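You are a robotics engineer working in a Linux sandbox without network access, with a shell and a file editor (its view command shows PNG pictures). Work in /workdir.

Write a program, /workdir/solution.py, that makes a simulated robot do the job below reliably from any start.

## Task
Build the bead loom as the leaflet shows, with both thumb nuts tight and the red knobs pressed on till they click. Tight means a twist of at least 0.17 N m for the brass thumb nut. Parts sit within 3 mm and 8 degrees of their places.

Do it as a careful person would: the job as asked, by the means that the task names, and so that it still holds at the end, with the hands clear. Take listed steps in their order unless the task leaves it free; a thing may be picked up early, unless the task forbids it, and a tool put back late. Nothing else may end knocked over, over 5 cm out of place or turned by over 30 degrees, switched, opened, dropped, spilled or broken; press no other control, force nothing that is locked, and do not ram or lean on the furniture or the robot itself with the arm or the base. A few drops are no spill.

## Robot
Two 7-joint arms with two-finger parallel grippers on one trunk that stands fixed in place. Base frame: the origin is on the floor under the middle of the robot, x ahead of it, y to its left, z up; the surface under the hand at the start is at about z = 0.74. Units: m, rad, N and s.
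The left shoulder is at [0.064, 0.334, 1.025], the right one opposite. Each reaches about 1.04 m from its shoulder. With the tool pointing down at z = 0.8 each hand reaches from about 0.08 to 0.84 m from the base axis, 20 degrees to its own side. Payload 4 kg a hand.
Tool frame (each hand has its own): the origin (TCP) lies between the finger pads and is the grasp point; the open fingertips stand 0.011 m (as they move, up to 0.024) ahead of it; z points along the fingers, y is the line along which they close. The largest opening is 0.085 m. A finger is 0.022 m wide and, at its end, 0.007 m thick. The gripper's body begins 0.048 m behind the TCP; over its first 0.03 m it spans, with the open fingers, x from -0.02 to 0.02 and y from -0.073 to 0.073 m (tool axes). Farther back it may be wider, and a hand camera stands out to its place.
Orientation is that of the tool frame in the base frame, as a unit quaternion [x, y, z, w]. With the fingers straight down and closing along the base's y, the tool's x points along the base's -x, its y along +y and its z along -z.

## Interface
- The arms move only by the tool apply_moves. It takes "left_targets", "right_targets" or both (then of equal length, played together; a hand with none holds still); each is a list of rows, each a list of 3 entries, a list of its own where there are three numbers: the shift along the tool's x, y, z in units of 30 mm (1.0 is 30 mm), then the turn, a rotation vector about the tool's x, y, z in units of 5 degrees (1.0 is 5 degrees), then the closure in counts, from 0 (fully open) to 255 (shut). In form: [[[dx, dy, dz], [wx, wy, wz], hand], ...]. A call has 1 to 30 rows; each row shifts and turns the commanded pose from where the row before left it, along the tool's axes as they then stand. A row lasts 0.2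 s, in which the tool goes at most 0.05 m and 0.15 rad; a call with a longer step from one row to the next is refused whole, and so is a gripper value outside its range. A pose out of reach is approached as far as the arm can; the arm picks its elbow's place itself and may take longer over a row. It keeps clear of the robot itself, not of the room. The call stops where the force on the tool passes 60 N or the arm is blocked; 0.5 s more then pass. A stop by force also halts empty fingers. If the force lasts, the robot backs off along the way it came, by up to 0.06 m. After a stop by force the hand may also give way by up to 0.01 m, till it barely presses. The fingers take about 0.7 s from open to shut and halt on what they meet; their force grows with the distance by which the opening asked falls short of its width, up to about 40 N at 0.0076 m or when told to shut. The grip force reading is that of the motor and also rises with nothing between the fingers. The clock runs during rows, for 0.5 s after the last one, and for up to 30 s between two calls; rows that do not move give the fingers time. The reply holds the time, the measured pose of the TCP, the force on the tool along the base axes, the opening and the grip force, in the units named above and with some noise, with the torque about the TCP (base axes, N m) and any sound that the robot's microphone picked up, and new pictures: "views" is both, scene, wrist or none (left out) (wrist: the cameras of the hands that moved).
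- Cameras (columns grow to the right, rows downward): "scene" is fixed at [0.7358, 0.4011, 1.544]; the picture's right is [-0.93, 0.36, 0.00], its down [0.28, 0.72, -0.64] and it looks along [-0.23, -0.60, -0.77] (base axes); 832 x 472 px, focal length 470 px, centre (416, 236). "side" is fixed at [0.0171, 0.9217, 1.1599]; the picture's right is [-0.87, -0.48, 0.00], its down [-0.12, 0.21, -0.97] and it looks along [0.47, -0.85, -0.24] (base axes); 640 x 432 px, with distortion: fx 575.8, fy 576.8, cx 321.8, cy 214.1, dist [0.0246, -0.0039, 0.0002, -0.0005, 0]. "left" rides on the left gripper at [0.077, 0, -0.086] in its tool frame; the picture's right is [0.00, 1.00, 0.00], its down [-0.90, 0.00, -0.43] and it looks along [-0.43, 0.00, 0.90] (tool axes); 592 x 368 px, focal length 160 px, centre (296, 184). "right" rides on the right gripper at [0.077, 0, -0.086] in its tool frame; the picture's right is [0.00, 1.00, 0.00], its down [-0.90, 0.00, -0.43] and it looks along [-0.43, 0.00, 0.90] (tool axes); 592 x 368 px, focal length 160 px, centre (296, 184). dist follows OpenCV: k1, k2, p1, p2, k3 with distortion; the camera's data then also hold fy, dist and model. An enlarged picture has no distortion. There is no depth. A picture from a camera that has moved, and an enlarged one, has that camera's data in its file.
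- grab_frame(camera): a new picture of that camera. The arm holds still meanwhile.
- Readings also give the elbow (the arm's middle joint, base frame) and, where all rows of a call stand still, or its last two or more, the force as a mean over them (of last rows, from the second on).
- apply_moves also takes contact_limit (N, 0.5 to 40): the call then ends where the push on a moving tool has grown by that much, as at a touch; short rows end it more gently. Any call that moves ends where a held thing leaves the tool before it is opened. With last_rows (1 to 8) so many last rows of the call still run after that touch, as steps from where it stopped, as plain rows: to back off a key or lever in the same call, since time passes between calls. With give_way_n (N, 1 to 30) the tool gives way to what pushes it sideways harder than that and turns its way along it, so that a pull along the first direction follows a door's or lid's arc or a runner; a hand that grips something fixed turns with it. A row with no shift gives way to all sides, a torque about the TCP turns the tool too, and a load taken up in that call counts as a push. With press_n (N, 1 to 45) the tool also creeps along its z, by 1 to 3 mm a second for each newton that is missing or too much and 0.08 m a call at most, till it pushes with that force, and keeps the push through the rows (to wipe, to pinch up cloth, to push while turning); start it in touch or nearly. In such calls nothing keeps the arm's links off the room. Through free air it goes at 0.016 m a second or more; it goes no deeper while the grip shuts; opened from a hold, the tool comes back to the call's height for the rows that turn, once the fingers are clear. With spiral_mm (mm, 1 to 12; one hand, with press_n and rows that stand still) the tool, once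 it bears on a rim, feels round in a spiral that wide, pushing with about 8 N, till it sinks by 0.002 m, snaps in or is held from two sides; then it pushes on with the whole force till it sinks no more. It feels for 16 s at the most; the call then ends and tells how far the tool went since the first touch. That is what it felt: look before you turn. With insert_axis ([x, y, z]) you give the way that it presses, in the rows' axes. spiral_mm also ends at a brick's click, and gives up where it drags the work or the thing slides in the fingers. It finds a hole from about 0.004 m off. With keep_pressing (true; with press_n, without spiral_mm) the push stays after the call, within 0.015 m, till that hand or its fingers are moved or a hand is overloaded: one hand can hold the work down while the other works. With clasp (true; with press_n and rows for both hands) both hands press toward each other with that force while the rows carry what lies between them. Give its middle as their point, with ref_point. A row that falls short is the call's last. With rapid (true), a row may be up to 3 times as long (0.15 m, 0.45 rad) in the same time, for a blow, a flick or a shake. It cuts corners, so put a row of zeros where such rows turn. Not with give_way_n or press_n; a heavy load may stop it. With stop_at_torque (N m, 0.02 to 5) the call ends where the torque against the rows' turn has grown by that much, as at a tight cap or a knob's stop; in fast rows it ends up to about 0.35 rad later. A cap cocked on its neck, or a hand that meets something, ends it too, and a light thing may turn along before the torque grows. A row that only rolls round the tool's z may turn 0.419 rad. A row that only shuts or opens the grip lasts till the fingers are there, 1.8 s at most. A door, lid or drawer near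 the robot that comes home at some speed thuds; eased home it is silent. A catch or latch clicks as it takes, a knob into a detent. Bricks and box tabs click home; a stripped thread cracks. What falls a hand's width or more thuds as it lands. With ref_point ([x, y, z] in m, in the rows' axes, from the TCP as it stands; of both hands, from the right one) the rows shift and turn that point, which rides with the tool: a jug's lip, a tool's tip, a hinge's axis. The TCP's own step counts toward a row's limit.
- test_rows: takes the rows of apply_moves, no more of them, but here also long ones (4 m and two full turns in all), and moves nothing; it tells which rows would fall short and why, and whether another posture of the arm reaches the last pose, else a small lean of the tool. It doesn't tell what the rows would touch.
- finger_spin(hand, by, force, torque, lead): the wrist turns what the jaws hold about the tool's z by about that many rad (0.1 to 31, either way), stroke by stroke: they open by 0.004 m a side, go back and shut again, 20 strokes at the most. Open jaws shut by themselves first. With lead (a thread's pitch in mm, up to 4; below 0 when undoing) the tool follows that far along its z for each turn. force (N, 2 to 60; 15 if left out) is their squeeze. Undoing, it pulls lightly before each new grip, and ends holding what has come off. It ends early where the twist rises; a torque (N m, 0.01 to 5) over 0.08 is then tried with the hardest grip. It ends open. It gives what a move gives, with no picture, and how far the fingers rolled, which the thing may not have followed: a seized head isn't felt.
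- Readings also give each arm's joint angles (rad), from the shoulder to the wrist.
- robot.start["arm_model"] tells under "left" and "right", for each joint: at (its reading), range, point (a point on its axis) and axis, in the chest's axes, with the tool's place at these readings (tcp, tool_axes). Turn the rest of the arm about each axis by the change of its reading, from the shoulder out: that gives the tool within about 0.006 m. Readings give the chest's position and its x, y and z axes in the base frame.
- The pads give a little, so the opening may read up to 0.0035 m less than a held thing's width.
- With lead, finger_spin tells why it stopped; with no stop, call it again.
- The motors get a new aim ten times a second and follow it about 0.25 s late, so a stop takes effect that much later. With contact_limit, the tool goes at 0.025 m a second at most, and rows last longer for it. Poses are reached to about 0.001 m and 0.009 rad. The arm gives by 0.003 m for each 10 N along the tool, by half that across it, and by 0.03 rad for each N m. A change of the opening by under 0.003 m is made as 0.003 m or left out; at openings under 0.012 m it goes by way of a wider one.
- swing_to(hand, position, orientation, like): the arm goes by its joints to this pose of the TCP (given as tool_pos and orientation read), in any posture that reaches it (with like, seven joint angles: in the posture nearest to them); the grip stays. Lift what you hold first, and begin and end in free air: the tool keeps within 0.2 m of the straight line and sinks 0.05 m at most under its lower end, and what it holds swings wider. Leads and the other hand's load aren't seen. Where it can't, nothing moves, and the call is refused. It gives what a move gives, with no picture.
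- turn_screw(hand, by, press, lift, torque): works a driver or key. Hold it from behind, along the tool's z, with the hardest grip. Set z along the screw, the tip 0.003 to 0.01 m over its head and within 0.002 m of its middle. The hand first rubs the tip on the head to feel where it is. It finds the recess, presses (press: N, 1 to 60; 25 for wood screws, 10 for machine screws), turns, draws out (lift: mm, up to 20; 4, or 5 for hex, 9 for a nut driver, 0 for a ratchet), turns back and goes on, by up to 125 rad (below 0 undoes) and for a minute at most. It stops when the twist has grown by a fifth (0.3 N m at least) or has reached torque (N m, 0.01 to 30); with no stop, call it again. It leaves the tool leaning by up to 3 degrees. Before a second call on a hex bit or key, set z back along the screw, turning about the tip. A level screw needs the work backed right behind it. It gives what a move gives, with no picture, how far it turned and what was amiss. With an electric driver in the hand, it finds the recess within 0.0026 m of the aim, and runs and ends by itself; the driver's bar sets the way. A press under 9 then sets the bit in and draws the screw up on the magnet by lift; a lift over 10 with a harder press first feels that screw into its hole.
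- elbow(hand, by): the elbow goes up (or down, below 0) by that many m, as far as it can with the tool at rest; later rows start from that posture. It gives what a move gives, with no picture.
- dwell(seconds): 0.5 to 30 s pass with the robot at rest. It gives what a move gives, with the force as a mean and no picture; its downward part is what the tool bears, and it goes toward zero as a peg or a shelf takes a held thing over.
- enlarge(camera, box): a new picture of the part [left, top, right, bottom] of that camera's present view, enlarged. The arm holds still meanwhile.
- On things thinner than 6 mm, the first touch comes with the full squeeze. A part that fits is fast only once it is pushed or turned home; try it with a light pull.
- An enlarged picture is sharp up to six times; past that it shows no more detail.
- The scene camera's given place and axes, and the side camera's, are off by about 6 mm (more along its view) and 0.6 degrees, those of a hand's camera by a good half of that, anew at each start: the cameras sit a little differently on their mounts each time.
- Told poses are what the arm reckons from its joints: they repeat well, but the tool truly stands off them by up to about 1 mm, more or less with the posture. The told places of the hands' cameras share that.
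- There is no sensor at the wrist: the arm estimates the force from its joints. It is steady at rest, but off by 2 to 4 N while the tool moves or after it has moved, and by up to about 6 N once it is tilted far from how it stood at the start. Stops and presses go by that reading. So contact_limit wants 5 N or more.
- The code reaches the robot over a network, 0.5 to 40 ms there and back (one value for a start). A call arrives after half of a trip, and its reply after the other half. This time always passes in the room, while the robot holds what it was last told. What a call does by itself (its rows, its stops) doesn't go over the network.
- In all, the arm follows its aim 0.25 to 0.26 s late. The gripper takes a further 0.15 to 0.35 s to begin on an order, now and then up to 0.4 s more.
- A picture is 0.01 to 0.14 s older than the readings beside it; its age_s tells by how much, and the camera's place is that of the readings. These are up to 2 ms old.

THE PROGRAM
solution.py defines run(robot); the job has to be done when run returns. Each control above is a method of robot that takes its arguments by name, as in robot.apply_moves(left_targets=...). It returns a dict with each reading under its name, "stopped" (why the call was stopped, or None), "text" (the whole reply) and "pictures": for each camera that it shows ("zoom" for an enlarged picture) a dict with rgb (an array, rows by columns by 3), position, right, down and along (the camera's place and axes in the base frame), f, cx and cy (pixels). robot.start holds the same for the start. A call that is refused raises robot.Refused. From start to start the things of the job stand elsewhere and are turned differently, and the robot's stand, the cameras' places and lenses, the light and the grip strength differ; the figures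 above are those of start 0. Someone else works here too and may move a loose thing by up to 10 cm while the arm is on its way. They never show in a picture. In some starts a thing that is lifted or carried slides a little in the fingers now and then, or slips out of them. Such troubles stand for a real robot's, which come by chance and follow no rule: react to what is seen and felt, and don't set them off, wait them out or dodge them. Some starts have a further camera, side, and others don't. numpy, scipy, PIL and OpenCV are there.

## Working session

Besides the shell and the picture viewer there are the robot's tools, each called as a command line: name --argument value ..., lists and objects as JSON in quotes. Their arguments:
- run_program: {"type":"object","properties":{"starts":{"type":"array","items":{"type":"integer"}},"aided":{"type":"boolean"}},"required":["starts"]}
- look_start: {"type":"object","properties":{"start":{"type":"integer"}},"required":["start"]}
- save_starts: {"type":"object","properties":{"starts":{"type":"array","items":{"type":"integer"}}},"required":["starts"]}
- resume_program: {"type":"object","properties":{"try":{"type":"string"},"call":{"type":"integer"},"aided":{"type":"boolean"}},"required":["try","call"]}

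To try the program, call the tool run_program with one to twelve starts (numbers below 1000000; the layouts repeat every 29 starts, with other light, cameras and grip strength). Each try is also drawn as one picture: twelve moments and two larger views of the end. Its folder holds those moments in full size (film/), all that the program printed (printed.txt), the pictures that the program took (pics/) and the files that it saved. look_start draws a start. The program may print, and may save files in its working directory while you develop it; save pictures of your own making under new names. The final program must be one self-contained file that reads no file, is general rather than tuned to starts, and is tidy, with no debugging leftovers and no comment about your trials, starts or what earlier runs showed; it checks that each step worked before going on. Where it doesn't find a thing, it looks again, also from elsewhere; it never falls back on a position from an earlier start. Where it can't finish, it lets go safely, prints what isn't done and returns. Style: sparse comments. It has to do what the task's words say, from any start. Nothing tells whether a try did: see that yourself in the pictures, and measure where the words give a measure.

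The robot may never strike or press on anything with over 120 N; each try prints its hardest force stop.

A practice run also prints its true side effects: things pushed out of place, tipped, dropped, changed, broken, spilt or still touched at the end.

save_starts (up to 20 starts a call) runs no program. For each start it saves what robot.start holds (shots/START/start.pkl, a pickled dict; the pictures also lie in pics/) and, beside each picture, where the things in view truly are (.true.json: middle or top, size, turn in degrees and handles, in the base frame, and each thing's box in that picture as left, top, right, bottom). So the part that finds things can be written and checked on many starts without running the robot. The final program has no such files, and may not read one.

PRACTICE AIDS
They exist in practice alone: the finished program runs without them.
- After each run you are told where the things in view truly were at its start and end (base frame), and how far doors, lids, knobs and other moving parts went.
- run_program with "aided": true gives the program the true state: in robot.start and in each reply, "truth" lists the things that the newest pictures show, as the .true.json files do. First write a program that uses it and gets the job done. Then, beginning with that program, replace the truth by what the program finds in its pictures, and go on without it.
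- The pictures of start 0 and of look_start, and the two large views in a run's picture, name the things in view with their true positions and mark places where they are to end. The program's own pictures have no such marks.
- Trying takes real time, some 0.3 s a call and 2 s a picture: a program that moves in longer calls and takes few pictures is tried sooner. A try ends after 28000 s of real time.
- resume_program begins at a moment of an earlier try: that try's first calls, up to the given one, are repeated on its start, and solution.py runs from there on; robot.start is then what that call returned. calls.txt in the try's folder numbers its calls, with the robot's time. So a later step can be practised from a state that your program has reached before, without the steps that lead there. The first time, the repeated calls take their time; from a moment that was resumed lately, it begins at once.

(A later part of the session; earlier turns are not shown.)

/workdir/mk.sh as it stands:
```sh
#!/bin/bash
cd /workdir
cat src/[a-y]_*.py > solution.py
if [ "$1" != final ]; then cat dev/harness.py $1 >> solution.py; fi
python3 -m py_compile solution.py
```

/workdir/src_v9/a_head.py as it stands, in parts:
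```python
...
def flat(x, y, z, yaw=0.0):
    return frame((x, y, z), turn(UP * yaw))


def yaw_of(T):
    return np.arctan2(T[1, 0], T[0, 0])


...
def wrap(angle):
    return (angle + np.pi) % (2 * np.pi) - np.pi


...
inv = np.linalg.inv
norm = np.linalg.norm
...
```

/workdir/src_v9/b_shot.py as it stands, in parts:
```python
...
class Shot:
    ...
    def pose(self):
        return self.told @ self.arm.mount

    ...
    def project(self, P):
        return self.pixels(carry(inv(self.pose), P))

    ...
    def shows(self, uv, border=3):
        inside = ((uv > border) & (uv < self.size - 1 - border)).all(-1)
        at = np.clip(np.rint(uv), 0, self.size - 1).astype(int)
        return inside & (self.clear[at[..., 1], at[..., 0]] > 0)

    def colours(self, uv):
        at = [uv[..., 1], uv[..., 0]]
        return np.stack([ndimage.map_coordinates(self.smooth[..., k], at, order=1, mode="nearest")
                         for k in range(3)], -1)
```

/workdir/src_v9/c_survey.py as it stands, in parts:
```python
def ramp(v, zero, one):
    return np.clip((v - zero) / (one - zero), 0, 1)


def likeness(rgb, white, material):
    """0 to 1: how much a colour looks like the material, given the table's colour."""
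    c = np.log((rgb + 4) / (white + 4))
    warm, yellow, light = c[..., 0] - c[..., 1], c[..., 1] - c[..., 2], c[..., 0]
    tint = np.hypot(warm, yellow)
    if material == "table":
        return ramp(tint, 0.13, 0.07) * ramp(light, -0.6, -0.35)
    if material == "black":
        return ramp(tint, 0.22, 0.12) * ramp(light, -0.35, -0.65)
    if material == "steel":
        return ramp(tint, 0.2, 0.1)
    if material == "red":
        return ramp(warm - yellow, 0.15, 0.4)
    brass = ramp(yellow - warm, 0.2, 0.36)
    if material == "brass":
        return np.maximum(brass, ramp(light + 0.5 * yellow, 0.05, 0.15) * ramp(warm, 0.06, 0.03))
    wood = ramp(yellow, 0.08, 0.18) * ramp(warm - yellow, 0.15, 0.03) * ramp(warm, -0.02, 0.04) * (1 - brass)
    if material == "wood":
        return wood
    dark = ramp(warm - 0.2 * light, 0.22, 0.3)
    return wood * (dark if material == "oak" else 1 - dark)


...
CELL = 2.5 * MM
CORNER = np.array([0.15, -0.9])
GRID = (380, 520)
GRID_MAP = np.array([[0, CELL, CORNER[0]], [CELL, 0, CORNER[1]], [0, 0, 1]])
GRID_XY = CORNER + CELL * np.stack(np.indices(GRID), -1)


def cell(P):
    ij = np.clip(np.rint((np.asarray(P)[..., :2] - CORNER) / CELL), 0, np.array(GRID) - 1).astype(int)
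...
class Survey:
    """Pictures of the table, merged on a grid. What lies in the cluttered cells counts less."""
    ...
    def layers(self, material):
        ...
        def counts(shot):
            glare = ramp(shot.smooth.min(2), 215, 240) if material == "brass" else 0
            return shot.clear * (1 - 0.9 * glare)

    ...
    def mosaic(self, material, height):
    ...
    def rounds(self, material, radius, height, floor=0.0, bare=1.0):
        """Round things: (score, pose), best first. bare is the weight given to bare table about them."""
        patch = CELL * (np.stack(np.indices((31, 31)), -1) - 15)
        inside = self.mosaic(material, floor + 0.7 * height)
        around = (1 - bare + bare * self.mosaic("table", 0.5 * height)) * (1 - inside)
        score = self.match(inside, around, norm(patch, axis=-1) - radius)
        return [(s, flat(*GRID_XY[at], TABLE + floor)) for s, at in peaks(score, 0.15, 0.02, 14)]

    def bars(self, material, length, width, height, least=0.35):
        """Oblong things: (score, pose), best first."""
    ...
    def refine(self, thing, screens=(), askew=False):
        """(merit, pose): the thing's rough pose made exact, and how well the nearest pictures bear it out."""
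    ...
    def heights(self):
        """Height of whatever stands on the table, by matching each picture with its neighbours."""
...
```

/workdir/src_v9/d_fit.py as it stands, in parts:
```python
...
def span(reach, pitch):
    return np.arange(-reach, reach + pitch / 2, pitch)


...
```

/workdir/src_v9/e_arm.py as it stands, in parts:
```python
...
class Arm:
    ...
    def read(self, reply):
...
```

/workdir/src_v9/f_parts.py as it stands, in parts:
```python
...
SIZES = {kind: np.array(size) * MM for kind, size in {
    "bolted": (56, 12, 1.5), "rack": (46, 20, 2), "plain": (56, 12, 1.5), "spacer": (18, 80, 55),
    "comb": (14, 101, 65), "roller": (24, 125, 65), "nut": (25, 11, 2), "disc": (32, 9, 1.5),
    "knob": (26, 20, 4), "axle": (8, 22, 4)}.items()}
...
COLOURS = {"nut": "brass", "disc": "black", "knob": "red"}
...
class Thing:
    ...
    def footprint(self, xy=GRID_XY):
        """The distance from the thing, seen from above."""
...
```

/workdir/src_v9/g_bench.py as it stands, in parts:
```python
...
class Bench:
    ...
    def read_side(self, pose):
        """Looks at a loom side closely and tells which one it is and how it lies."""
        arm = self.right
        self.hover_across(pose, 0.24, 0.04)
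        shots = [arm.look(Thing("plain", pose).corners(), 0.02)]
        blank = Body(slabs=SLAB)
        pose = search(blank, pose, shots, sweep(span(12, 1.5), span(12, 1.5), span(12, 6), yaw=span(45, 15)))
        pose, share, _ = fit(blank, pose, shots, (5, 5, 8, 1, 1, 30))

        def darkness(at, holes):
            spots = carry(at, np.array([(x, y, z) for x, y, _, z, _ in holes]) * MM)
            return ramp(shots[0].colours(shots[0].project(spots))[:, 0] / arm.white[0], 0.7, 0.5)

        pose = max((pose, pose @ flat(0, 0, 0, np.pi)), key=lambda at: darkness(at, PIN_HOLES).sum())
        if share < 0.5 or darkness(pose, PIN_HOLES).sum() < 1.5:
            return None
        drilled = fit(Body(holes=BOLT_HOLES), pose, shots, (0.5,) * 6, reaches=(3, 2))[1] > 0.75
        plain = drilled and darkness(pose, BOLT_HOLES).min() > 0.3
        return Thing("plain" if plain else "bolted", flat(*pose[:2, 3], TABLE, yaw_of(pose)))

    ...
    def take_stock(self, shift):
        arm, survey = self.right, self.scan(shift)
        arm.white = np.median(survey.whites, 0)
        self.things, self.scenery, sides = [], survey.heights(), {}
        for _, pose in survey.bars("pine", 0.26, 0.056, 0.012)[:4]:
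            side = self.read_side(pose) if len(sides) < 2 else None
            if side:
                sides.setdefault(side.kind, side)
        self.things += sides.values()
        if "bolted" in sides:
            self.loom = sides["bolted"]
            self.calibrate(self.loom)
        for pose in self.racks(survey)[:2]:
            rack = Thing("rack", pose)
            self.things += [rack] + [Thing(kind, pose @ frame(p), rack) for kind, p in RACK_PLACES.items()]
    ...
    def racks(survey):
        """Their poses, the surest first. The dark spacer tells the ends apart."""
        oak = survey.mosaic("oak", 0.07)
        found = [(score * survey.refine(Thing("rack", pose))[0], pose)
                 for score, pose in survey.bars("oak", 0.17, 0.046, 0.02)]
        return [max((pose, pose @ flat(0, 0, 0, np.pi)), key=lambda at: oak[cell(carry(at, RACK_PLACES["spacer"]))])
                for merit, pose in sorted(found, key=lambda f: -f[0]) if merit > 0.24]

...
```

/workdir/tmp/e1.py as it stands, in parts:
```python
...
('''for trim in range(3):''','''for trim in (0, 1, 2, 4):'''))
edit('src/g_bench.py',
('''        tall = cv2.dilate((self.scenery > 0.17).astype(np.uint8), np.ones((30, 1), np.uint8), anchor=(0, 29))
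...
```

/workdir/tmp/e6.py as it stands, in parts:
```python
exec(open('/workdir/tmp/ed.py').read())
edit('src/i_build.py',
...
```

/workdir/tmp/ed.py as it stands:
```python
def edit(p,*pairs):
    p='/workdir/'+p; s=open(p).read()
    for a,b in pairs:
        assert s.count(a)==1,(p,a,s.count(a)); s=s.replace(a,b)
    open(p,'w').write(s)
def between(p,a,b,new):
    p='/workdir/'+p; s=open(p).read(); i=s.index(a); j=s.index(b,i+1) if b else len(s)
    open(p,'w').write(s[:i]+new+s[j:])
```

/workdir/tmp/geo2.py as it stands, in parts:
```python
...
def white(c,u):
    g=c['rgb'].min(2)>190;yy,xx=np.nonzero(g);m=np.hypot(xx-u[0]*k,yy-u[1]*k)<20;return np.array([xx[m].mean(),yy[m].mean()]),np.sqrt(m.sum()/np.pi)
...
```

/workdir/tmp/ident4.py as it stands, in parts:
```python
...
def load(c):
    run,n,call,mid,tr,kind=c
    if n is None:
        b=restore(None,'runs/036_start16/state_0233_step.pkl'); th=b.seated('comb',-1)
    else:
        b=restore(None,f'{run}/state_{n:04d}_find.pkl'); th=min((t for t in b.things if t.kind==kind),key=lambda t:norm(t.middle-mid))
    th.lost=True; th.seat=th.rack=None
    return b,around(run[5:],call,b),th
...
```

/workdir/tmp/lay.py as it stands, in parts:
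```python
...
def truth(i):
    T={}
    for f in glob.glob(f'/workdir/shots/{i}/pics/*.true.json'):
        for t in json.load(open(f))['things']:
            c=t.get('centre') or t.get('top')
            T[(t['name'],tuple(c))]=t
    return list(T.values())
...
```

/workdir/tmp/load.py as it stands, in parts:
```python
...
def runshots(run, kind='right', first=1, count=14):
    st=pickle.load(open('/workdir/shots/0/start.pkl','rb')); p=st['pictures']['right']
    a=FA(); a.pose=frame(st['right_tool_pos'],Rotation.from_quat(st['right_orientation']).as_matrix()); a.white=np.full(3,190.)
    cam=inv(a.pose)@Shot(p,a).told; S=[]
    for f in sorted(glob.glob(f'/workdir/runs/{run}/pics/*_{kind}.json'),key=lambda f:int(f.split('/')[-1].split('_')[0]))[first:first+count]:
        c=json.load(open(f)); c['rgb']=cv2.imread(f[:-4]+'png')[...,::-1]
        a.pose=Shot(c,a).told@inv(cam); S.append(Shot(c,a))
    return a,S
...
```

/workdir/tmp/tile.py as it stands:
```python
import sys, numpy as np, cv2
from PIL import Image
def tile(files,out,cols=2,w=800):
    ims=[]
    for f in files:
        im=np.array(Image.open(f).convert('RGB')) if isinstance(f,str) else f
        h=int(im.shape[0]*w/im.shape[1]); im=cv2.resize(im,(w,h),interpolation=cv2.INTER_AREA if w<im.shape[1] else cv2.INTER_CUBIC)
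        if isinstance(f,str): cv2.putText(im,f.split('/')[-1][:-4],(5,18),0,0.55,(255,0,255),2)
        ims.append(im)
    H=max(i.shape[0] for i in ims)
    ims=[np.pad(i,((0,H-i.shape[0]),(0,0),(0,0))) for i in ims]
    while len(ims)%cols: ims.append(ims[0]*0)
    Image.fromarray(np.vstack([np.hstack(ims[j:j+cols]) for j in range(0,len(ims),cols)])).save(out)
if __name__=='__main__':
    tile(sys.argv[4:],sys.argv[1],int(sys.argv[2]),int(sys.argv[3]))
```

```bash
cd /workdir; cat > tmp/expo2.py <<'E'
import glob,cv2,numpy as np,json,sys,os
np.set_printoptions(suppress=True,linewidth=200,precision=0)
rows=[]
for r in sorted(glob.glob('shots/*'))+sorted(glob.glob('runs/05[46]_*')):
    for cam in ('right','left'):
        f=f'{r}/pics/000_{cam}.png'
        if not os.path.exists(f): continue
        im=cv2.imread(f)[...,::-1].astype(float); top=im[:200]
        rows.append((100*(top.min(2)>248).mean(),np.median(top.reshape(-1,3),0),im[330:360,270:320].mean(),r,cam))
rows.sort(key=lambda r:-r[1].mean()-r[0])
print(len(rows))
for r in rows[:14]+rows[-4:]: print('%.0f'%r[0],r[1],'%.0f'%r[2],*r[3:])
E
python3 tmp/expo2.py
```

```text
138
69 [254. 254. 254.] 53 runs/056_start147 right
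9 [225. 244. 217.] 40 runs/054_start138 left
17 [219. 223. 215.] 46 shots/1000 right
7 [233. 234. 208.] 35 shots/1001 left
2 [207. 237. 226.] 42 runs/056_start146 left
3 [215. 213. 200.] 44 runs/054_start144 right
1 [212. 211. 209.] 40 runs/054_start137 right
0 [200. 212. 222.] 32 shots/26 right
0 [206. 213. 212.] 38 runs/056_start155 right
1 [215. 211. 199.] 34 runs/056_start155 left
1 [205. 216. 202.] 38 runs/054_start137 left
0 [217. 208. 200.] 41 runs/056_start153 right
0 [210. 211. 204.] 38 runs/056_start151 right
0 [219. 209. 193.] 35 shots/13 right
0 [146. 146. 143.] 19 shots/23 right
0 [136. 141. 141.] 19 shots/1002 right
0 [142. 140. 129.] 23 runs/054_start139 right
0 [143. 140. 119.] 35 runs/054_start144 left
```

```bash
cd /workdir; cat > tmp/o147.py <<'E'
exec(open('tmp/load.py').read())
from lay import truth
T=truth(2)
for first in (1,15,29):
    a,S=runshots('056_start147',first=first)
    sv=Survey(S,np.zeros(GRID,bool)); a.white=np.median(sv.whites,0)
    if first==1:
        print(a.white)
        for t in T:
            if 'side' in t['name'] or 'nut' in t['name'] or 'rack' in t['name'] or 'disc' in t['name']:
                p=np.array(t['centre'])+(0.008,0.0,0.006)
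                print(t['name'],np.round(t['centre'],3),[tuple(s.colours(s.project(p[None]))[0].astype(int).tolist()) for s in S[4::2] if s.shows(s.project(p))])
    print('pine',[(round(s,2),p[:2,3]) for s,p in sv.bars('pine',.26,.056,.012,0.1)])
    print('racks',[p[:2,3] for p in Bench.racks(sv)],[round(np.degrees(yaw_of(p))) for p in Bench.racks(sv)])
    o=[]
    for kind,colour in COLOURS.items():
        found=[(score,*sv.refine(Thing(kind,pose))) for score,pose in sv.rounds(colour,SIZES[kind][0]/2,SIZES[kind][1])]
        o.append(kind)
        for s,m,p in sorted(found,key=lambda f:-f[0]*f[1])[:4]:
            ok=min(norm(p[:2,3]-t['centre'][:2]) for t in T if kind in t['name'])<.012
            if ok or s*m>.05: o.append('%s%.2f,%.2f'%('*' if ok else '',s,m))
    print(*o)
    if first==1:
        H=sv.heights()
        cv2.imwrite('tmp/a.png',np.hstack([cv2.applyColorMap((H*1000).clip(0,255).astype(np.uint8),cv2.COLORMAP_JET),np.dstack([sv.mosaic(m,.012)*255 for m in ('brass','pine','oak')]).astype(np.uint8)]))
print([(t['name'],t.get('yaw')) for t in T if 'rack' in t['name']])
E
python3 tmp/o147.py
```

```text
[254.245 254.22  254.118]
bolted loom side [0.471 0.075 0.801] [(254, 253, 250), (252, 252, 222)]
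plain loom side [ 0.635 -0.272  0.746] [(254, 254, 201), (252, 252, 226), (253, 234, 171)]
black ratchet disc [0.746 0.069 0.744] [(110, 110, 108), (92, 93, 91)]
black ratchet disc [ 0.738 -0.45   0.744] [(89, 90, 88), (98, 98, 98)]
brass thumb nut [ 0.666 -0.106  0.745] [(250, 226, 104), (248, 223, 113), (242, 206, 127)]
brass thumb nut [ 0.47  -0.2    0.745] [(253, 253, 234), (251, 248, 125), (242, 202, 119), (234, 203, 139)]
oak parts rack [ 0.54  -0.031  0.758] [(179, 163, 149), (252, 251, 246), (165, 146, 127)]
oak parts rack [ 0.577 -0.456  0.758] [(232, 224, 218), (179, 150, 118), (165, 134, 106)]
pine [(0.48, array([ 0.833, -0.335])), (0.43, array([ 0.828, -0.255])), (0.33, array([ 0.833, -0.415])), (0.32, array([ 0.64, -0.69])), (0.31, array([ 0.527, -0.032])), (0.3, array([ 0.833, -0.175])), (0.25, array([ 0.573, -0.455])), (0.24, array([ 0.718, -0.7  ]))]
racks [array([ 0.58 , -0.455]), array([ 0.547, -0.03 ])] [-4, 9]
nut *0.94,0.96 *0.72,0.53 0.56,0.28 0.27,0.36 disc *0.96,0.97 *0.97,0.85 0.47,0.35 0.34,0.45 knob *0.92,0.97 *0.89,0.97 *0.25,0.69 0.24,0.26
pine [(0.45, array([ 0.83 , -0.325])), (0.39, array([ 0.828, -0.245])), (0.34, array([ 0.64, -0.69])), (0.34, array([ 0.527, -0.032])), (0.33, array([ 0.83 , -0.405])), (0.27, array([ 0.83 , -0.165])), (0.26, array([ 0.718, -0.7  ])), (0.26, array([ 0.605, -0.02 ]))]
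racks [array([ 0.58 , -0.458]), array([ 0.547, -0.04 ])] [-4, 12]
nut *0.92,0.97 *0.70,0.35 0.60,0.22 0.31,0.39 disc *0.96,0.97 *0.94,0.97 0.43,0.36 0.34,0.44 knob *0.93,0.97 *0.92,0.97 *0.23,0.48 0.25,0.28
pine [(0.49, array([ 0.835, -0.328])), (0.41, array([ 0.83 , -0.248])), (0.35, array([ 0.835, -0.408])), (0.32, array([ 0.535, -0.03 ])), (0.31, array([ 0.642, -0.69 ])), (0.28, array([ 0.835, -0.167])), (0.26, array([ 0.583, -0.455])), (0.24, array([ 0.458, -0.042]))]
racks [array([ 0.58 , -0.458]), array([ 0.545, -0.03 ])] [-4, 9]
nut *0.96,0.93 *0.83,0.73 0.51,0.33 0.30,0.33 disc *0.97,0.96 *0.96,0.96 0.48,0.39 0.32,0.53 knob *0.87,0.96 *0.89,0.88 0.25,0.27 0.25,0.27
[('oak parts rack', -80.0), ('oak parts rack', -93.0)]
```

```bash
cd /workdir && cat > tmp/e.py <<'E'
exec(open('tmp/ed.py').read())
edit('src/b_shot.py',('''    if material == "wood":
        return wood
''','''    washed_out = ramp(np.minimum(white[..., 0], rgb[..., 0]), 238, 250)
    wood = np.maximum(wood, washed_out * ramp(yellow, 0.01, 0.05) * ramp(yellow, 0.45, 0.35))
    if material == "wood":
        return wood
'''))
E
python3 tmp/e.py; python3 tmp/o147.py | tail -10
```

```text
pine [(0.48, array([ 0.833, -0.335])), (0.43, array([ 0.828, -0.255])), (0.33, array([ 0.833, -0.415])), (0.32, array([ 0.64, -0.69])), (0.31, array([ 0.527, -0.032])), (0.3, array([ 0.833, -0.175])), (0.25, array([ 0.573, -0.455])), (0.24, array([ 0.718, -0.7  ]))]
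racks [array([ 0.58 , -0.455]), array([ 0.547, -0.03 ])] [-4, 9]
nut *0.94,0.96 *0.72,0.53 0.56,0.28 0.27,0.36 disc *0.96,0.97 *0.97,0.85 0.47,0.35 0.34,0.45 knob *0.92,0.97 *0.89,0.97 *0.25,0.69 0.24,0.26
pine [(0.45, array([ 0.83 , -0.325])), (0.39, array([ 0.828, -0.245])), (0.34, array([ 0.64, -0.69])), (0.34, array([ 0.527, -0.032])), (0.33, array([ 0.83 , -0.405])), (0.27, array([ 0.83 , -0.165])), (0.26, array([ 0.718, -0.7  ])), (0.26, array([ 0.605, -0.02 ]))]
racks [array([ 0.58 , -0.458]), array([ 0.547, -0.04 ])] [-4, 12]
nut *0.92,0.97 *0.70,0.35 0.60,0.22 0.31,0.39 disc *0.96,0.97 *0.94,0.97 0.43,0.36 0.34,0.44 knob *0.93,0.97 *0.92,0.97 *0.23,0.48 0.25,0.28
pine [(0.49, array([ 0.835, -0.328])), (0.41, array([ 0.83 , -0.248])), (0.35, array([ 0.835, -0.408])), (0.32, array([ 0.535, -0.03 ])), (0.31, array([ 0.642, -0.69 ])), (0.28, array([ 0.835, -0.167])), (0.26, array([ 0.583, -0.455])), (0.24, array([ 0.458, -0.042]))]
racks [array([ 0.58 , -0.458]), array([ 0.545, -0.03 ])] [-4, 9]
nut *0.96,0.93 *0.83,0.73 0.51,0.33 0.30,0.33 disc *0.97,0.96 *0.96,0.96 0.48,0.39 0.32,0.53 knob *0.87,0.96 *0.89,0.88 0.25,0.27 0.25,0.27
[('oak parts rack', -80.0), ('oak parts rack', -93.0)]Traceback (most recent call last):
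  File "/workdir/tmp/e.py", line 2, in <module>
    edit('src/b_shot.py',('''    if material == "wood":
    ~~~~^^^^^^^^^^^^^^^^^^^^^^^^^^^^^^^^^^^^^^^^^^^^^^^
            return wood
            ^^^^^^^^^^^
    ...<3 lines>...
            return wood
            ^^^^^^^^^^^
    '''))
    ^^^^^
  File "<string>", line 4, in edit
AssertionError: ('/workdir/src/b_shot.py', '    if material == "wood":\n        return wood\n', 0)
```

View /workdir/tmp/a.png

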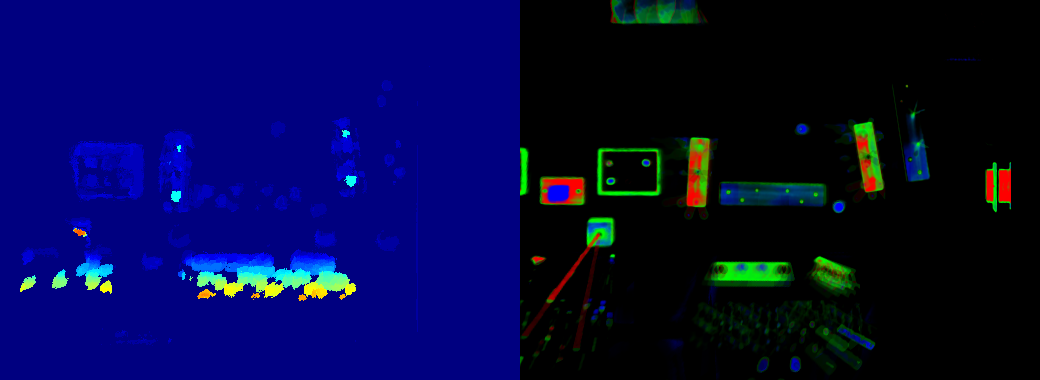

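```bash
cd /workdir && sed -i "s#src/b_shot.py#src/c_survey.py#" tmp/e.py && python3 tmp/e.py; python3 tmp/o147.py | tail -10
```

```text
pine [(0.87, array([ 0.635, -0.27 ])), (0.58, array([ 0.635, -0.35 ])), (0.58, array([ 0.635, -0.19 ])), (0.52, array([ 0.833, -0.333])), (0.49, array([0.475, 0.08 ])), (0.45, array([ 0.828, -0.253])), (0.44, array([0.552, 0.093])), (0.42, array([ 0.182, -0.562]))]
racks [array([ 0.58 , -0.455]), array([ 0.547, -0.03 ])] [-4, 9]
nut *0.94,0.96 *0.72,0.53 0.56,0.28 0.27,0.36 disc *0.96,0.97 *0.97,0.85 0.47,0.35 0.34,0.45 knob *0.92,0.97 *0.89,0.97 *0.25,0.69 0.24,0.26
pine [(0.84, array([ 0.635, -0.27 ])), (0.57, array([ 0.635, -0.19 ])), (0.56, array([ 0.635, -0.35 ])), (0.5, array([ 0.83 , -0.328])), (0.43, array([0.48 , 0.093])), (0.42, array([ 0.828, -0.248])), (0.42, array([ 0.185, -0.548])), (0.4, array([0.56 , 0.093]))]
racks [array([ 0.58 , -0.458]), array([ 0.547, -0.04 ])] [-4, 12]
nut *0.92,0.97 *0.70,0.35 0.60,0.22 0.31,0.39 disc *0.96,0.97 *0.94,0.97 0.43,0.36 0.34,0.44 knob *0.93,0.97 *0.92,0.97 *0.23,0.48 0.25,0.28
pine [(0.84, array([ 0.635, -0.267])), (0.57, array([ 0.635, -0.188])), (0.55, array([ 0.635, -0.348])), (0.54, array([ 0.833, -0.328])), (0.44, array([ 0.83 , -0.248])), (0.44, array([0.478, 0.08 ])), (0.43, array([ 0.182, -0.57 ])), (0.41, array([0.555, 0.093]))]
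racks [array([ 0.58 , -0.458]), array([ 0.545, -0.03 ])] [-4, 9]
nut *0.96,0.93 *0.83,0.73 0.51,0.33 0.30,0.33 disc *0.97,0.96 *0.96,0.96 0.48,0.39 0.32,0.53 knob *0.87,0.96 *0.89,0.88 0.25,0.27 0.25,0.27
[('oak parts rack', -80.0), ('oak parts rack', -93.0)]
```

View /workdir/tmp/a.png

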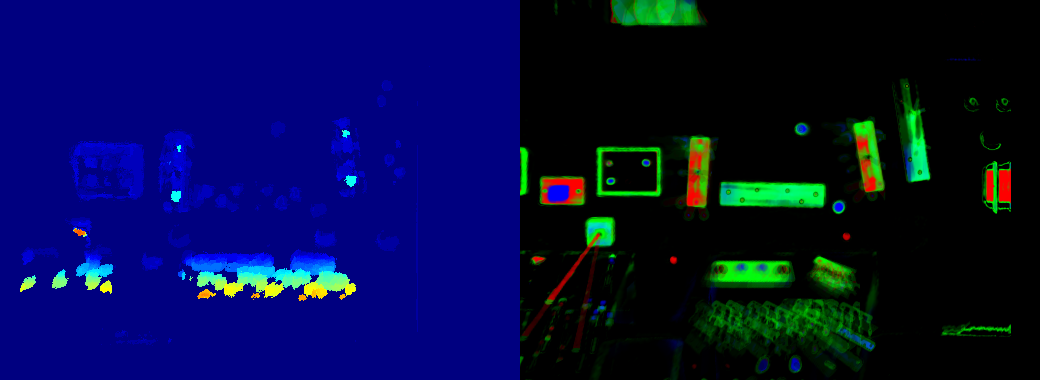

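```bash
cd /workdir && cat > tmp/e.py <<'E'
exec(open('tmp/ed.py').read())
edit('src/c_survey.py',('''    wood = ramp(yellow, 0.08, 0.18) * ramp(warm - yellow, 0.15, 0.03) * ramp(warm, -0.02, 0.04) * (1 - brass)
    washed_out = ramp(np.minimum(white[..., 0], rgb[..., 0]), 238, 250)
    wood = np.maximum(wood, washed_out * ramp(yellow, 0.01, 0.05) * ramp(yellow, 0.45, 0.35))
''','''    wood = ramp(yellow, 0.08, 0.18) * ramp(warm, -0.02, 0.04) * (1 - brass)
    bleached = ramp(np.minimum(white, rgb)[..., 0], 238, 250) * ramp(yellow, 0.01, 0.05) * ramp(yellow, 0.45, 0.35)
    wood = np.maximum(wood, bleached) * ramp(warm - yellow, 0.15, 0.03)
'''),('''glare = ramp(shot.smooth.min(2), 215, 240) if material == "brass" else 0
            return shot.clear * (1 - 0.9 * glare)''','''glare = ramp(shot.smooth.min(2), *GLARE[material]) if material in GLARE else 0
            return shot.clear * (1 - 0.9 * glare)'''),
('''GRID_XY = CORNER + CELL * np.stack(np.indices(GRID), -1)
''','''GRID_XY = CORNER + CELL * np.stack(np.indices(GRID), -1)
# The brightness at which a pixel may be glare on the material.
GLARE = {"brass": (215, 240), "pine": (240, 250)}
'''))
E
python3 tmp/e.py; cat > tmp/osides.py <<'E'
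exec(open('tmp/load.py').read())
from lay import truth
cases=[('056_start147',f) for f in (1,15,29)]+[(r[5:],1) for r in sorted(glob.glob('runs/05[46]_*')) if '147' not in r]
for r,first in cases[:int(sys.argv[1])]:
    T=[t for t in truth(int(r.split('start')[1])%29) if 'side' in t['name']]
    a,S=runshots(r,first=first)
    sv=Survey(S,np.zeros(GRID,bool)); a.white=np.median(sv.whites,0); o=[]
    for s,p in sv.bars('pine',.26,.056,.012):
        t=min(T,key=lambda t:norm(p[:2,3]-t['centre'][:2]))
        d=inv(flat(*t['centre'],np.radians(t['yaw'])))@p
        o.append('%.2f'%s+('[%s %.0f %.0f %.1f]'%(t['name'][0],d[0,3]*1e3,d[1,3]*1e3,np.degrees(wrap(2*yaw_of(d))/2)) if norm(d[:2,3])<.04 else 'd' if abs(d[1,3])<.03 else ''))
    print(r[9:],a.white.round(),*o,flush=True)
E
python3 tmp/osides.py 30
```

```text
147 [254. 254. 254.] 0.87[p -4 -0 1.2] 0.63[b -5 -4 -1.1] 0.59d 0.58d 0.58 0.52d 0.47 0.43
147 [254. 254. 254.] 0.85[p -4 -0 1.2] 0.58 0.58d 0.57d 0.51[b -11 -13 -9.0] 0.48 0.44d 0.42
147 [254. 254. 254.] 0.85[p -4 -0 1.2] 0.58d 0.56[b -8 -9 -5.0] 0.55d 0.52 0.49d 0.44 0.42
136 [196. 192. 193.] 0.98[p -1 1 0.1] 0.97[b 1 -2 -0.1] 0.63d 0.63d 0.62d 0.62d 0.43 0.39d
137 [203. 198. 194.] 0.99[p 4 2 0.3] 0.93[b 2 -1 -0.3] 0.64d 0.62d 0.61d 0.60d 0.40d 0.39
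138 [192. 189. 177.] 0.98[p -1 -2 0.2] 0.98[b -0 2 -0.9] 0.65d 0.63d 0.63d 0.61d 0.42 0.40d
139 [162. 158. 146.] 0.99[p -5 -2 -0.8] 0.98[b -3 0 1.1] 0.64d 0.64d 0.63d 0.62d 0.39 0.38
140 [185. 182. 171.] 0.99[p 0 4 0.2] 0.97[b 0 -0 -0.8] 0.63d 0.63d 0.62d 0.62d 0.43 0.41d
141 [166. 171. 176.] 0.98[p 3 -3 0.3] 0.97[b -1 -3 0.6] 0.63d 0.63d 0.62d 0.55d 0.47 0.39
142 [189. 190. 187.] 0.99[p 0 -1 1.2] 0.98[b -0 -0 -0.8] 0.65d 0.64d 0.62d 0.60d 0.44 0.43d
143 [218. 213. 200.] 0.98[p 2 10 1.3] 0.89[b -9 3 1.6] 0.63d 0.62d 0.60d 0.57d 0.42 0.40
144 [226. 225. 213.] 0.98[p 0 5 0.2] 0.96[b 4 2 1.1] 0.62d 0.62d 0.61d 0.60d 0.44 0.41d
154 [223. 212. 197.] 0.99[p -3 5 0.2] 0.93[b 1 1 0.5] 0.71d 0.65d 0.63d 0.59d 0.39d 0.39
145 [192. 191. 191.] 0.97[p 1 -1 0.2] 0.95[b 2 -1 -1.3] 0.63d 0.62d 0.62d 0.61d 0.47 0.42
146 [198. 199. 203.] 0.98[p -1 -1 0.2] 0.97[b -2 3 1.3] 0.64d 0.63d 0.61d 0.60d 0.44 0.42d
148 [183. 183. 184.] 0.97[p 5 0 -0.8] 0.96[b -3 -3 0.4] 0.63d 0.62d 0.61d 0.59d 0.46 0.39
149 [192. 184. 180.] 0.98[p 1 -6 -0.8] 0.96[b 1 0 1.3] 0.63d 0.63d 0.62d 0.62d 0.46 0.45
150 [179. 179. 173.] 0.98[b -2 1 0.1] 0.97[p -3 -4 -0.8] 0.64d 0.64d 0.63d 0.63d 0.48 0.44
151 [196. 193. 186.] 0.98[p 2 -2 0.2] 0.96[b -0 -3 0.2] 0.65d 0.65d 0.63d 0.60d 0.47 0.42d
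152 [171. 180. 179.] 0.99[p 2 -2 0.2] 0.97[b -1 1 -0.1] 0.64d 0.64d 0.64d 0.62d 0.42 0.42d
153 [216. 205. 197.] 0.98[p 1 1 -0.8] 0.96[b -1 3 -0.6] 0.65d 0.63d 0.63d 0.62d 0.46 0.45
155 [173. 175. 170.] 0.99[p 0 0 -0.8] 0.98[b -2 0 -0.4] 0.64d 0.63d 0.63d 0.61d 0.46 0.39
```

```bash
cd /workdir && cat > tmp/e.py <<'E'
exec(open('tmp/ed.py').read())
edit('src/g_bench.py',('''        for _, pose in survey.bars("pine", 0.26, 0.056, 0.012)[:4]:
            side = self.read_side(pose) if len(sides) < 2 else None
''','''        for _, pose in survey.bars("pine", 0.26, 0.056, 0.012):
            known = any(side.footprint(pose[:2, 3]) < 0 for side in sides.values())
            side = self.read_side(pose) if len(sides) < 2 and not known else None
'''),('span(12, 6), yaw=span(45, 15)))','span(12, 6), yaw=span(120, 15)))'))
E
python3 tmp/e.py; ./mk.sh; grep -n "" runs/056_start145/log.txt | sed -n '/\[17[0-9]\]/,$p' | cut -c1-210 | head -70
```

```text
200:[170]      fit comb #86 share 0.76 n 212 [549.6 -23.4 749.1] yaw 6.2 ax [-0.  0.] d [ 0.05 -0.02 -0.04] [ -0.  -0. -63.]
201:[171]     settle [549.5 -23.4 838.1] yaw 30.0 ax [0. 0.] .. 0.0006
202:[172]      miss [[-0.55, -0.2, -0.17]] rot [ 2. -1.  6.] F [1.  1.3 1.6]
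203:[174]     in_hand [-0.4 -0.  89.2] yaw 23.4 ax [-2.  0.] w 0.0135
204:[174]   placing [74. 14.  1.] yaw 0.0 ax [0. 0.]
205:[174]    -> [74. 14.  1.] yaw 30.0 ax [0. 0.]
206:[174]   line_up [74. 14.  1.] yaw 30.0 ax [0. 0.]
207:[175]    measure_held
208:[176]     fit comb #87 share 0.75 n 176 [ 478.9 -222.5  895.8] yaw 7.9 ax [ 4. -3.] d [-0.13  0.33  0.33] [ 5.  2. -0.]
209:[176]     fit comb #88 share 0.80 n 176 [ 479.  -222.4  895.8] yaw 7.9 ax [ 3. -3.] d [0.1  0.41 0.32] [ 5.  1. -0.]
210:[176]     in_hand [-0.2 -0.  88.8] yaw 23.4 ax [-4.  5.] w 0.0135
211:[176]    measure_loom 0.074
212:[177]     fit bolted #89 share 1.00 n 195 [ 447.4 -181.7  740.1] yaw -22.0 ax [-0. -0.] d [0.22 0.01 0.  ] [ 0. -0.  1.]
213:[179]      > apply_moves {} ['stopped in row 7 (right hand): the held thing left the tool; the commanded pose is now the measured one'] t 285.4 [0.5178, -0.1981, 0.877] F [0.2, 1.1, 4.1] T [0.03, 0.14, 0.09
214:[179]    !!! Slipped the comb slipped out of the fingers
215:[179] take_in the comb slipped out of the fi
216:[179] get_clear comb
217:[180] find comb[ 518. -199.  839.] 0
218:[180]  look_around .. 0.17
219:[188]   truth
220:[188]  identify  comb[ 518. -199.  839.]
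221:[188]   leads  comb[ 518. -199.  839.]
222:[188]     fit comb #91 share 0.36 n 1142 [496.3 -66.4 767. ] yaw 9.9 ax [988. 153.] d [0.17 0.21 0.09] [-2. -0.  0.]
223:[188]     fit comb #92 share 0.36 n 715 [534.9 -59.9 766.5] yaw 68.7 ax [988. 152.] d [ 0.64 -1.24  0.22] [-0. -0.  0.]
224:[188]     fit comb #93 share 0.25 n 1140 [494.7 -53.7 768.6] yaw 173.9 ax [993. 121.] d [-1.37 -0.17 -0.01] [-9.  0.  0.]
225:[188]     fit comb #94 share 0.32 n 1141 [493.7 -50.6 766.7] yaw 3.9 ax [992. 126.] d [ 0.48 -0.   -0.6 ] [-14.  -0.  -0.]
226:[188]     fit comb #95 share 0.24 n 703 [497.8 -50.1 746.7] yaw 1.6 ax [999. -41.] d [ 0.41  0.38 -0.31] [15. -0.  0.]
227:[188]     fit comb #96 share 0.26 n 534 [523.2 -45.7 746.6] yaw -1.8 ax [1000.  -31.] d [ 0.51  0.44 -0.31] [ 5. -0. -0.]
228:[188]     fit comb #97 share 0.56 n 481 [521.5 -49.1 744.1] yaw 0.7 ax [988. 155.] d [ 2.95 -0.56  0.13] [-43.  -0.  -0.]
229:[188]     fit comb #98 share 0.56 n 397 [527.9 -48.3 744.3] yaw -1.7 ax [987. 160.] d [ 2.76 -0.54  0.63] [-29.  -0.  -0.]
230:[188]     fit comb #99 share 0.40 n 731 [523.2 -50.7 744.9] yaw 36.8 ax [929. -45.] d [ 7.64  2.07 -0.23] [   1. -112.  270.]
231:[188]     fit comb #100 share 0.44 n 644 [501.4 -48.9 737.3] yaw -19.6 ax [936. -52.] d [5.45 1.83 0.28] [  47.  -86. -133.]
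232:[188]     fit comb #101 share 0.48 n 444 [523.7 -46.1 739.3] yaw 6.9 ax [979.  43.] d [ 5.68 -0.16 -1.16] [-51.  69.  11.]
233:[188]     fit comb #102 share 0.51 n 541 [498.8 -52.1 740.7] yaw 1.6 ax [978. 137.] d [-2.33 -0.46  0.06] [ -8. 112. -13.]
234:[188]     fit comb #103 share 0.43 n 651 [498.8 -49.3 737.9] yaw 2.4 ax [940. -56.] d [7.28 1.97 0.98] [  27. -165.   13.]
235:[188]     fit comb #104 share 0.49 n 514 [499.8 -50.1 739.5] yaw -10.5 ax [989. 100.] d [-4.88 -3.74 -0.21] [-129.  159.  -26.]
236:[188]     fit comb #105 share 0.58 n 516 [514.1 -49.3 741.7] yaw -1.3 ax [989. 137.] d [-5.45 -3.52  0.9 ] [-85. 129.  -4.]
237:[188]     fit comb #106 share 0.66 n 407 [526.3 -47.4 742. ] yaw 7.8 ax [989. 143.] d [-3.23 -1.42 -0.78] [-32.  57.   2.]
238:[188]     -> (0.1367,comb[545. -48. 769.][ 0.99  0.12 -0.  ])
239:[188]     fit comb #107 share 0.34 n 1254 [468.4 -71.9 767.2] yaw -172.6 ax [992. 126.] d [-0.04  0.05 -0.14] [ 6.  0. -0.]
240:[188]     fit comb #108 share 0.34 n 1253 [468.1 -72.3 766.1] yaw -172.4 ax [981. 192.] d [1.12 0.55 0.3 ] [18.  0.  0.]
241:[188]     fit comb #109 share 0.24 n 1169 [487.8 -56.2 767.8] yaw 5.8 ax [998.  61.] d [-0.57 -0.34 -0.13] [12. -0.  0.]
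242:[188]     fit comb #110 share 0.37 n 1168 [488.2 -54.6 768.2] yaw 16.7 ax [985. 173.] d [-1.    0.18 -0.59] [-2. -0.  0.]
243:[188]     fit comb #111 share 0.23 n 1032 [469.1 -57.7 745.9] yaw 2.1 ax [999. -32.] d [ 1.2  0.7 -0.5] [ 6. -0.  0.]
244:[188]     fit comb #112 share 0.31 n 950 [459.7 -55.3 747.7] yaw 0.1 ax [1000.    1.] d [-0.67 -0.77 -0.29] [-7. -0.  0.]
245:[188]     fit comb #113 share 0.54 n 649 [469.2 -58.7 744.2] yaw -8.0 ax [985. 174.] d [2.85 0.14 0.1 ] [-23.  -0.  -0.]
246:[188]     fit comb #114 share 0.55 n 644 [469.7 -58.7 744.3] yaw -24.2 ax [985. 175.] d [ 2.8   0.24 -0.41] [-4. -0. -0.]
247:[188]     fit comb #115 share 0.41 n 900 [469.1 -56.4 741.3] yaw -27.5 ax [947. -59.] d [ 5.59  2.75 -2.33] [  35.  -52. -167.]
248:[188]     fit comb #116 share 0.42 n 859 [469.1 -56.4 740.6] yaw 8.7 ax [960. -20.] d [ 7.87  3.28 -2.71] [  30. -105.   32.]
249:[188]     fit comb #117 share 0.39 n 842 [486.9 -59.5 769.3] yaw -177.5 ax [914. 203.] d [ 1.01 -0.28  0.43] [-59.  95.  36.]
250:[188]     fit comb #118 share 0.39 n 783 [496.  -54.4 767.5] yaw -173.4 ax [933. 172.] d [ 0.27 -1.25  1.15] [-46.  55.   4.]
251:[188]     fit comb #119 share 0.35 n 1144 [497.1 -70.5 767.2] yaw -161.2 ax [962. 258.] d [-8.15 -1.55  0.02] [-11.  96.  -7.]
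252:[188]     fit comb #120 share 0.39 n 943 [462.2 -55.4 734.1] yaw -38.8 ax [947. -12.] d [ 2.99 -1.39  0.91] [  -9.  -62. -260.]
253:[188]     fit comb #121 share 0.58 n 630 [469.  -58.1 743.1] yaw -34.8 ax [986. 168.] d [-1.27 -0.39 -0.12] [-37.  80.  -7.]
254:[188]     fit comb #122 share 0.60 n 606 [478.5 -56.8 743.6] yaw -92.2 ax [985. 174.] d [-4.89 -3.28  0.84] [-62.  90.  -0.]
255:[188]     -> (0.2485,comb[510. -55. 748.][1. 0. 0.])
256:[188]     fit comb #123 share 0.35 n 1258 [468.4 -74.2 765.8] yaw 42.4 ax [984. 177.] d [ 1.41  0.5  -0.06] [14. -0.  0.]
257:[188]     fit comb #124 share 0.35 n 1225 [477.1 -70.2 767.4] yaw 8.4 ax [987. 161.] d [-0.23 -1.2   0.1 ] [-9. -0. -0.]
258:[188]     fit comb #125 share 0.28 n 1237 [471.8 -59.1 767. ] yaw -178.1 ax [1000.   16.] d [ 0.24 -0.64 -0.01] [-2.  0. -0.]
259:[188]     fit comb #126 share 0.24 n 1232 [472.6 -61.9 769.2] yaw 20.3 ax [975. 222.] d [-2.04 -0.6  -0.61] [-12.  -0.   0.]
260:[188]     fit comb #127 share 0.19 n 1361 [469.6 -65.5 746.7] yaw 6.4 ax [1000.   10.] d [ 0.34 -0.79  0.02] [-17.  -0.   0.]
261:[188]     fit comb #128 share 0.22 n 1061 [468.5 -57.9 746.2] yaw -2.2 ax [999. -39.] d [0.91 1.2  0.48] [13. -0. -0.]
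262:[188]     fit comb #129 share 0.53 n 666 [469.2 -59.1 744.7] yaw -150.4 ax [985. 175.] d [2.38 0.91 0.55] [-24.   0.  -0.]
263:[188]     fit comb #130 share 0.55 n 649 [468.9 -58.7 744.2] yaw -144.8 ax [985. 173.] d [2.92 1.02 0.27] [-2.  0. -0.]
264:[188]     fit comb #131 share 0.33 n 1264 [468.2 -73.4 763.2] yaw -38.3 ax [984. 159.] d [-6.33 -4.19  0.56] [-71.  93. -82.]
265:[188]     fit comb #132 share 0.35 n 1123 [469.4 -74.3 766.3] yaw -147.5 ax [944. 289.] d [-3.93 -2.58 -0.22] [-47.  71. -56.]
266:[188]     fit comb #133 share 0.38 n 806 [484.9 -59.5 769.6] yaw -171.5 ax [901. 213.] d [-1.61 -2.19  1.93] [-92. 121.  -3.]
267:[188]     fit comb #134 share 0.37 n 751 [483.3 -59.5 764.6] yaw -172.0 ax [922. 215.] d [-0.17 -2.18  0.58] [-52.  62.   4.]
268:[188]     fit comb #135 share 0.31 n 1226 [477.2 -70.  760.5] yaw 30.8 ax [980. 118.] d [-8.32 -1.15  1.54] [ -3. 108.  72.]
269:[188]     fit comb #136 share 0.34 n 911 [464.  -67.4 755. ] yaw -132.5 ax [977. 209.] d [0.1  2.65 0.47] [ 20.  45. -31.]
```

run_program --starts '[147]'

```text
start 147: the program ran to its end; ended at 1506 s after 991 calls; force stops 0; side effects: none; picture: runs/058_start147/film.png
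truly, at the start (base frame, m): bolted loom side middle [0.471, 0.075, 0.801], turned -171.0 degrees; plain loom side middle [0.635, -0.272, 0.746], turned -92.0 degrees; oak spacer tube middle [0.597, -0.021, 0.8], turned -80.0 degrees; spring comb middle [0.54, -0.031, 0.8], turned -80.0 degrees; warp roller middle [0.482, -0.041, 0.812], turned -80.0 degrees; black ratchet disc middle [0.746, 0.069, 0.744], turned -87.0 degrees; oak spacer tube middle [0.635, -0.459, 0.8], turned -93.0 degrees; spring comb middle [0.577, -0.456, 0.8], turned -93.0 degrees; warp roller middle [0.519, -0.453, 0.812], turned -93.0 degrees; black ratchet disc middle [0.738, -0.45, 0.744], turned 170.0 degrees; brass thumb nut middle [0.666, -0.106, 0.745], turned -143.0 degrees; red roller knob middle [0.736, -0.086, 0.75], turned 165.0 degrees; brass thumb nut middle [0.47, -0.2, 0.745], turned 42.0 degrees; red roller knob middle [0.795, -0.518, 0.75], turned 126.0 degrees; oak parts rack middle [0.577, -0.456, 0.758], turned -93.0 degrees; gold barrel bead middle [0.554, -0.586, 0.749], turned -110.0 degrees
truly, at the end (base frame, m): bolted loom side middle [0.472, 0.076, 0.801], turned -174.0 degrees; plain loom side middle [0.472, 0.076, 0.838], turned -174.0 degrees; oak spacer tube middle [0.509, 0.092, 0.792], turned -82.0 degrees; spring comb middle [0.4, 0.054, 0.792], turned -79.0 degrees; warp roller middle [0.363, 0.07, 0.804], turned -116.0 degrees; black ratchet disc middle [0.364, 0.069, 0.848], turned -77.0 degrees; oak spacer tube middle [0.433, 0.084, 0.792], turned -114.0 degrees; spring comb middle [0.548, 0.07, 0.792], turned -94.0 degrees; warp roller middle [0.58, 0.092, 0.804], turned -54.0 degrees; black ratchet disc middle [0.58, 0.093, 0.848], turned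 164.0 degrees; brass thumb nut middle [0.509, 0.092, 0.849], turned -170.0 degrees; red roller knob middle [0.58, 0.092, 0.864], turned 176.0 degrees; brass thumb nut middle [0.433, 0.084, 0.849], turned 18.0 degrees; red roller knob middle [0.363, 0.07, 0.864], turned 128.0 degrees; gold barrel bead middle [0.554, -0.586, 0.749], turned -110.0 degrees; white pot lid middle [0.397, 0.395, 0.745], turned -90.0 degrees
The loom is built. The nuts took 0.45 and 0.36 N m, and both knobs clicked.
real 1755 s; ['98:line_up:the spacer slipped out of the fingers', '938:line_up:the knob slipped out of the fingers']
```

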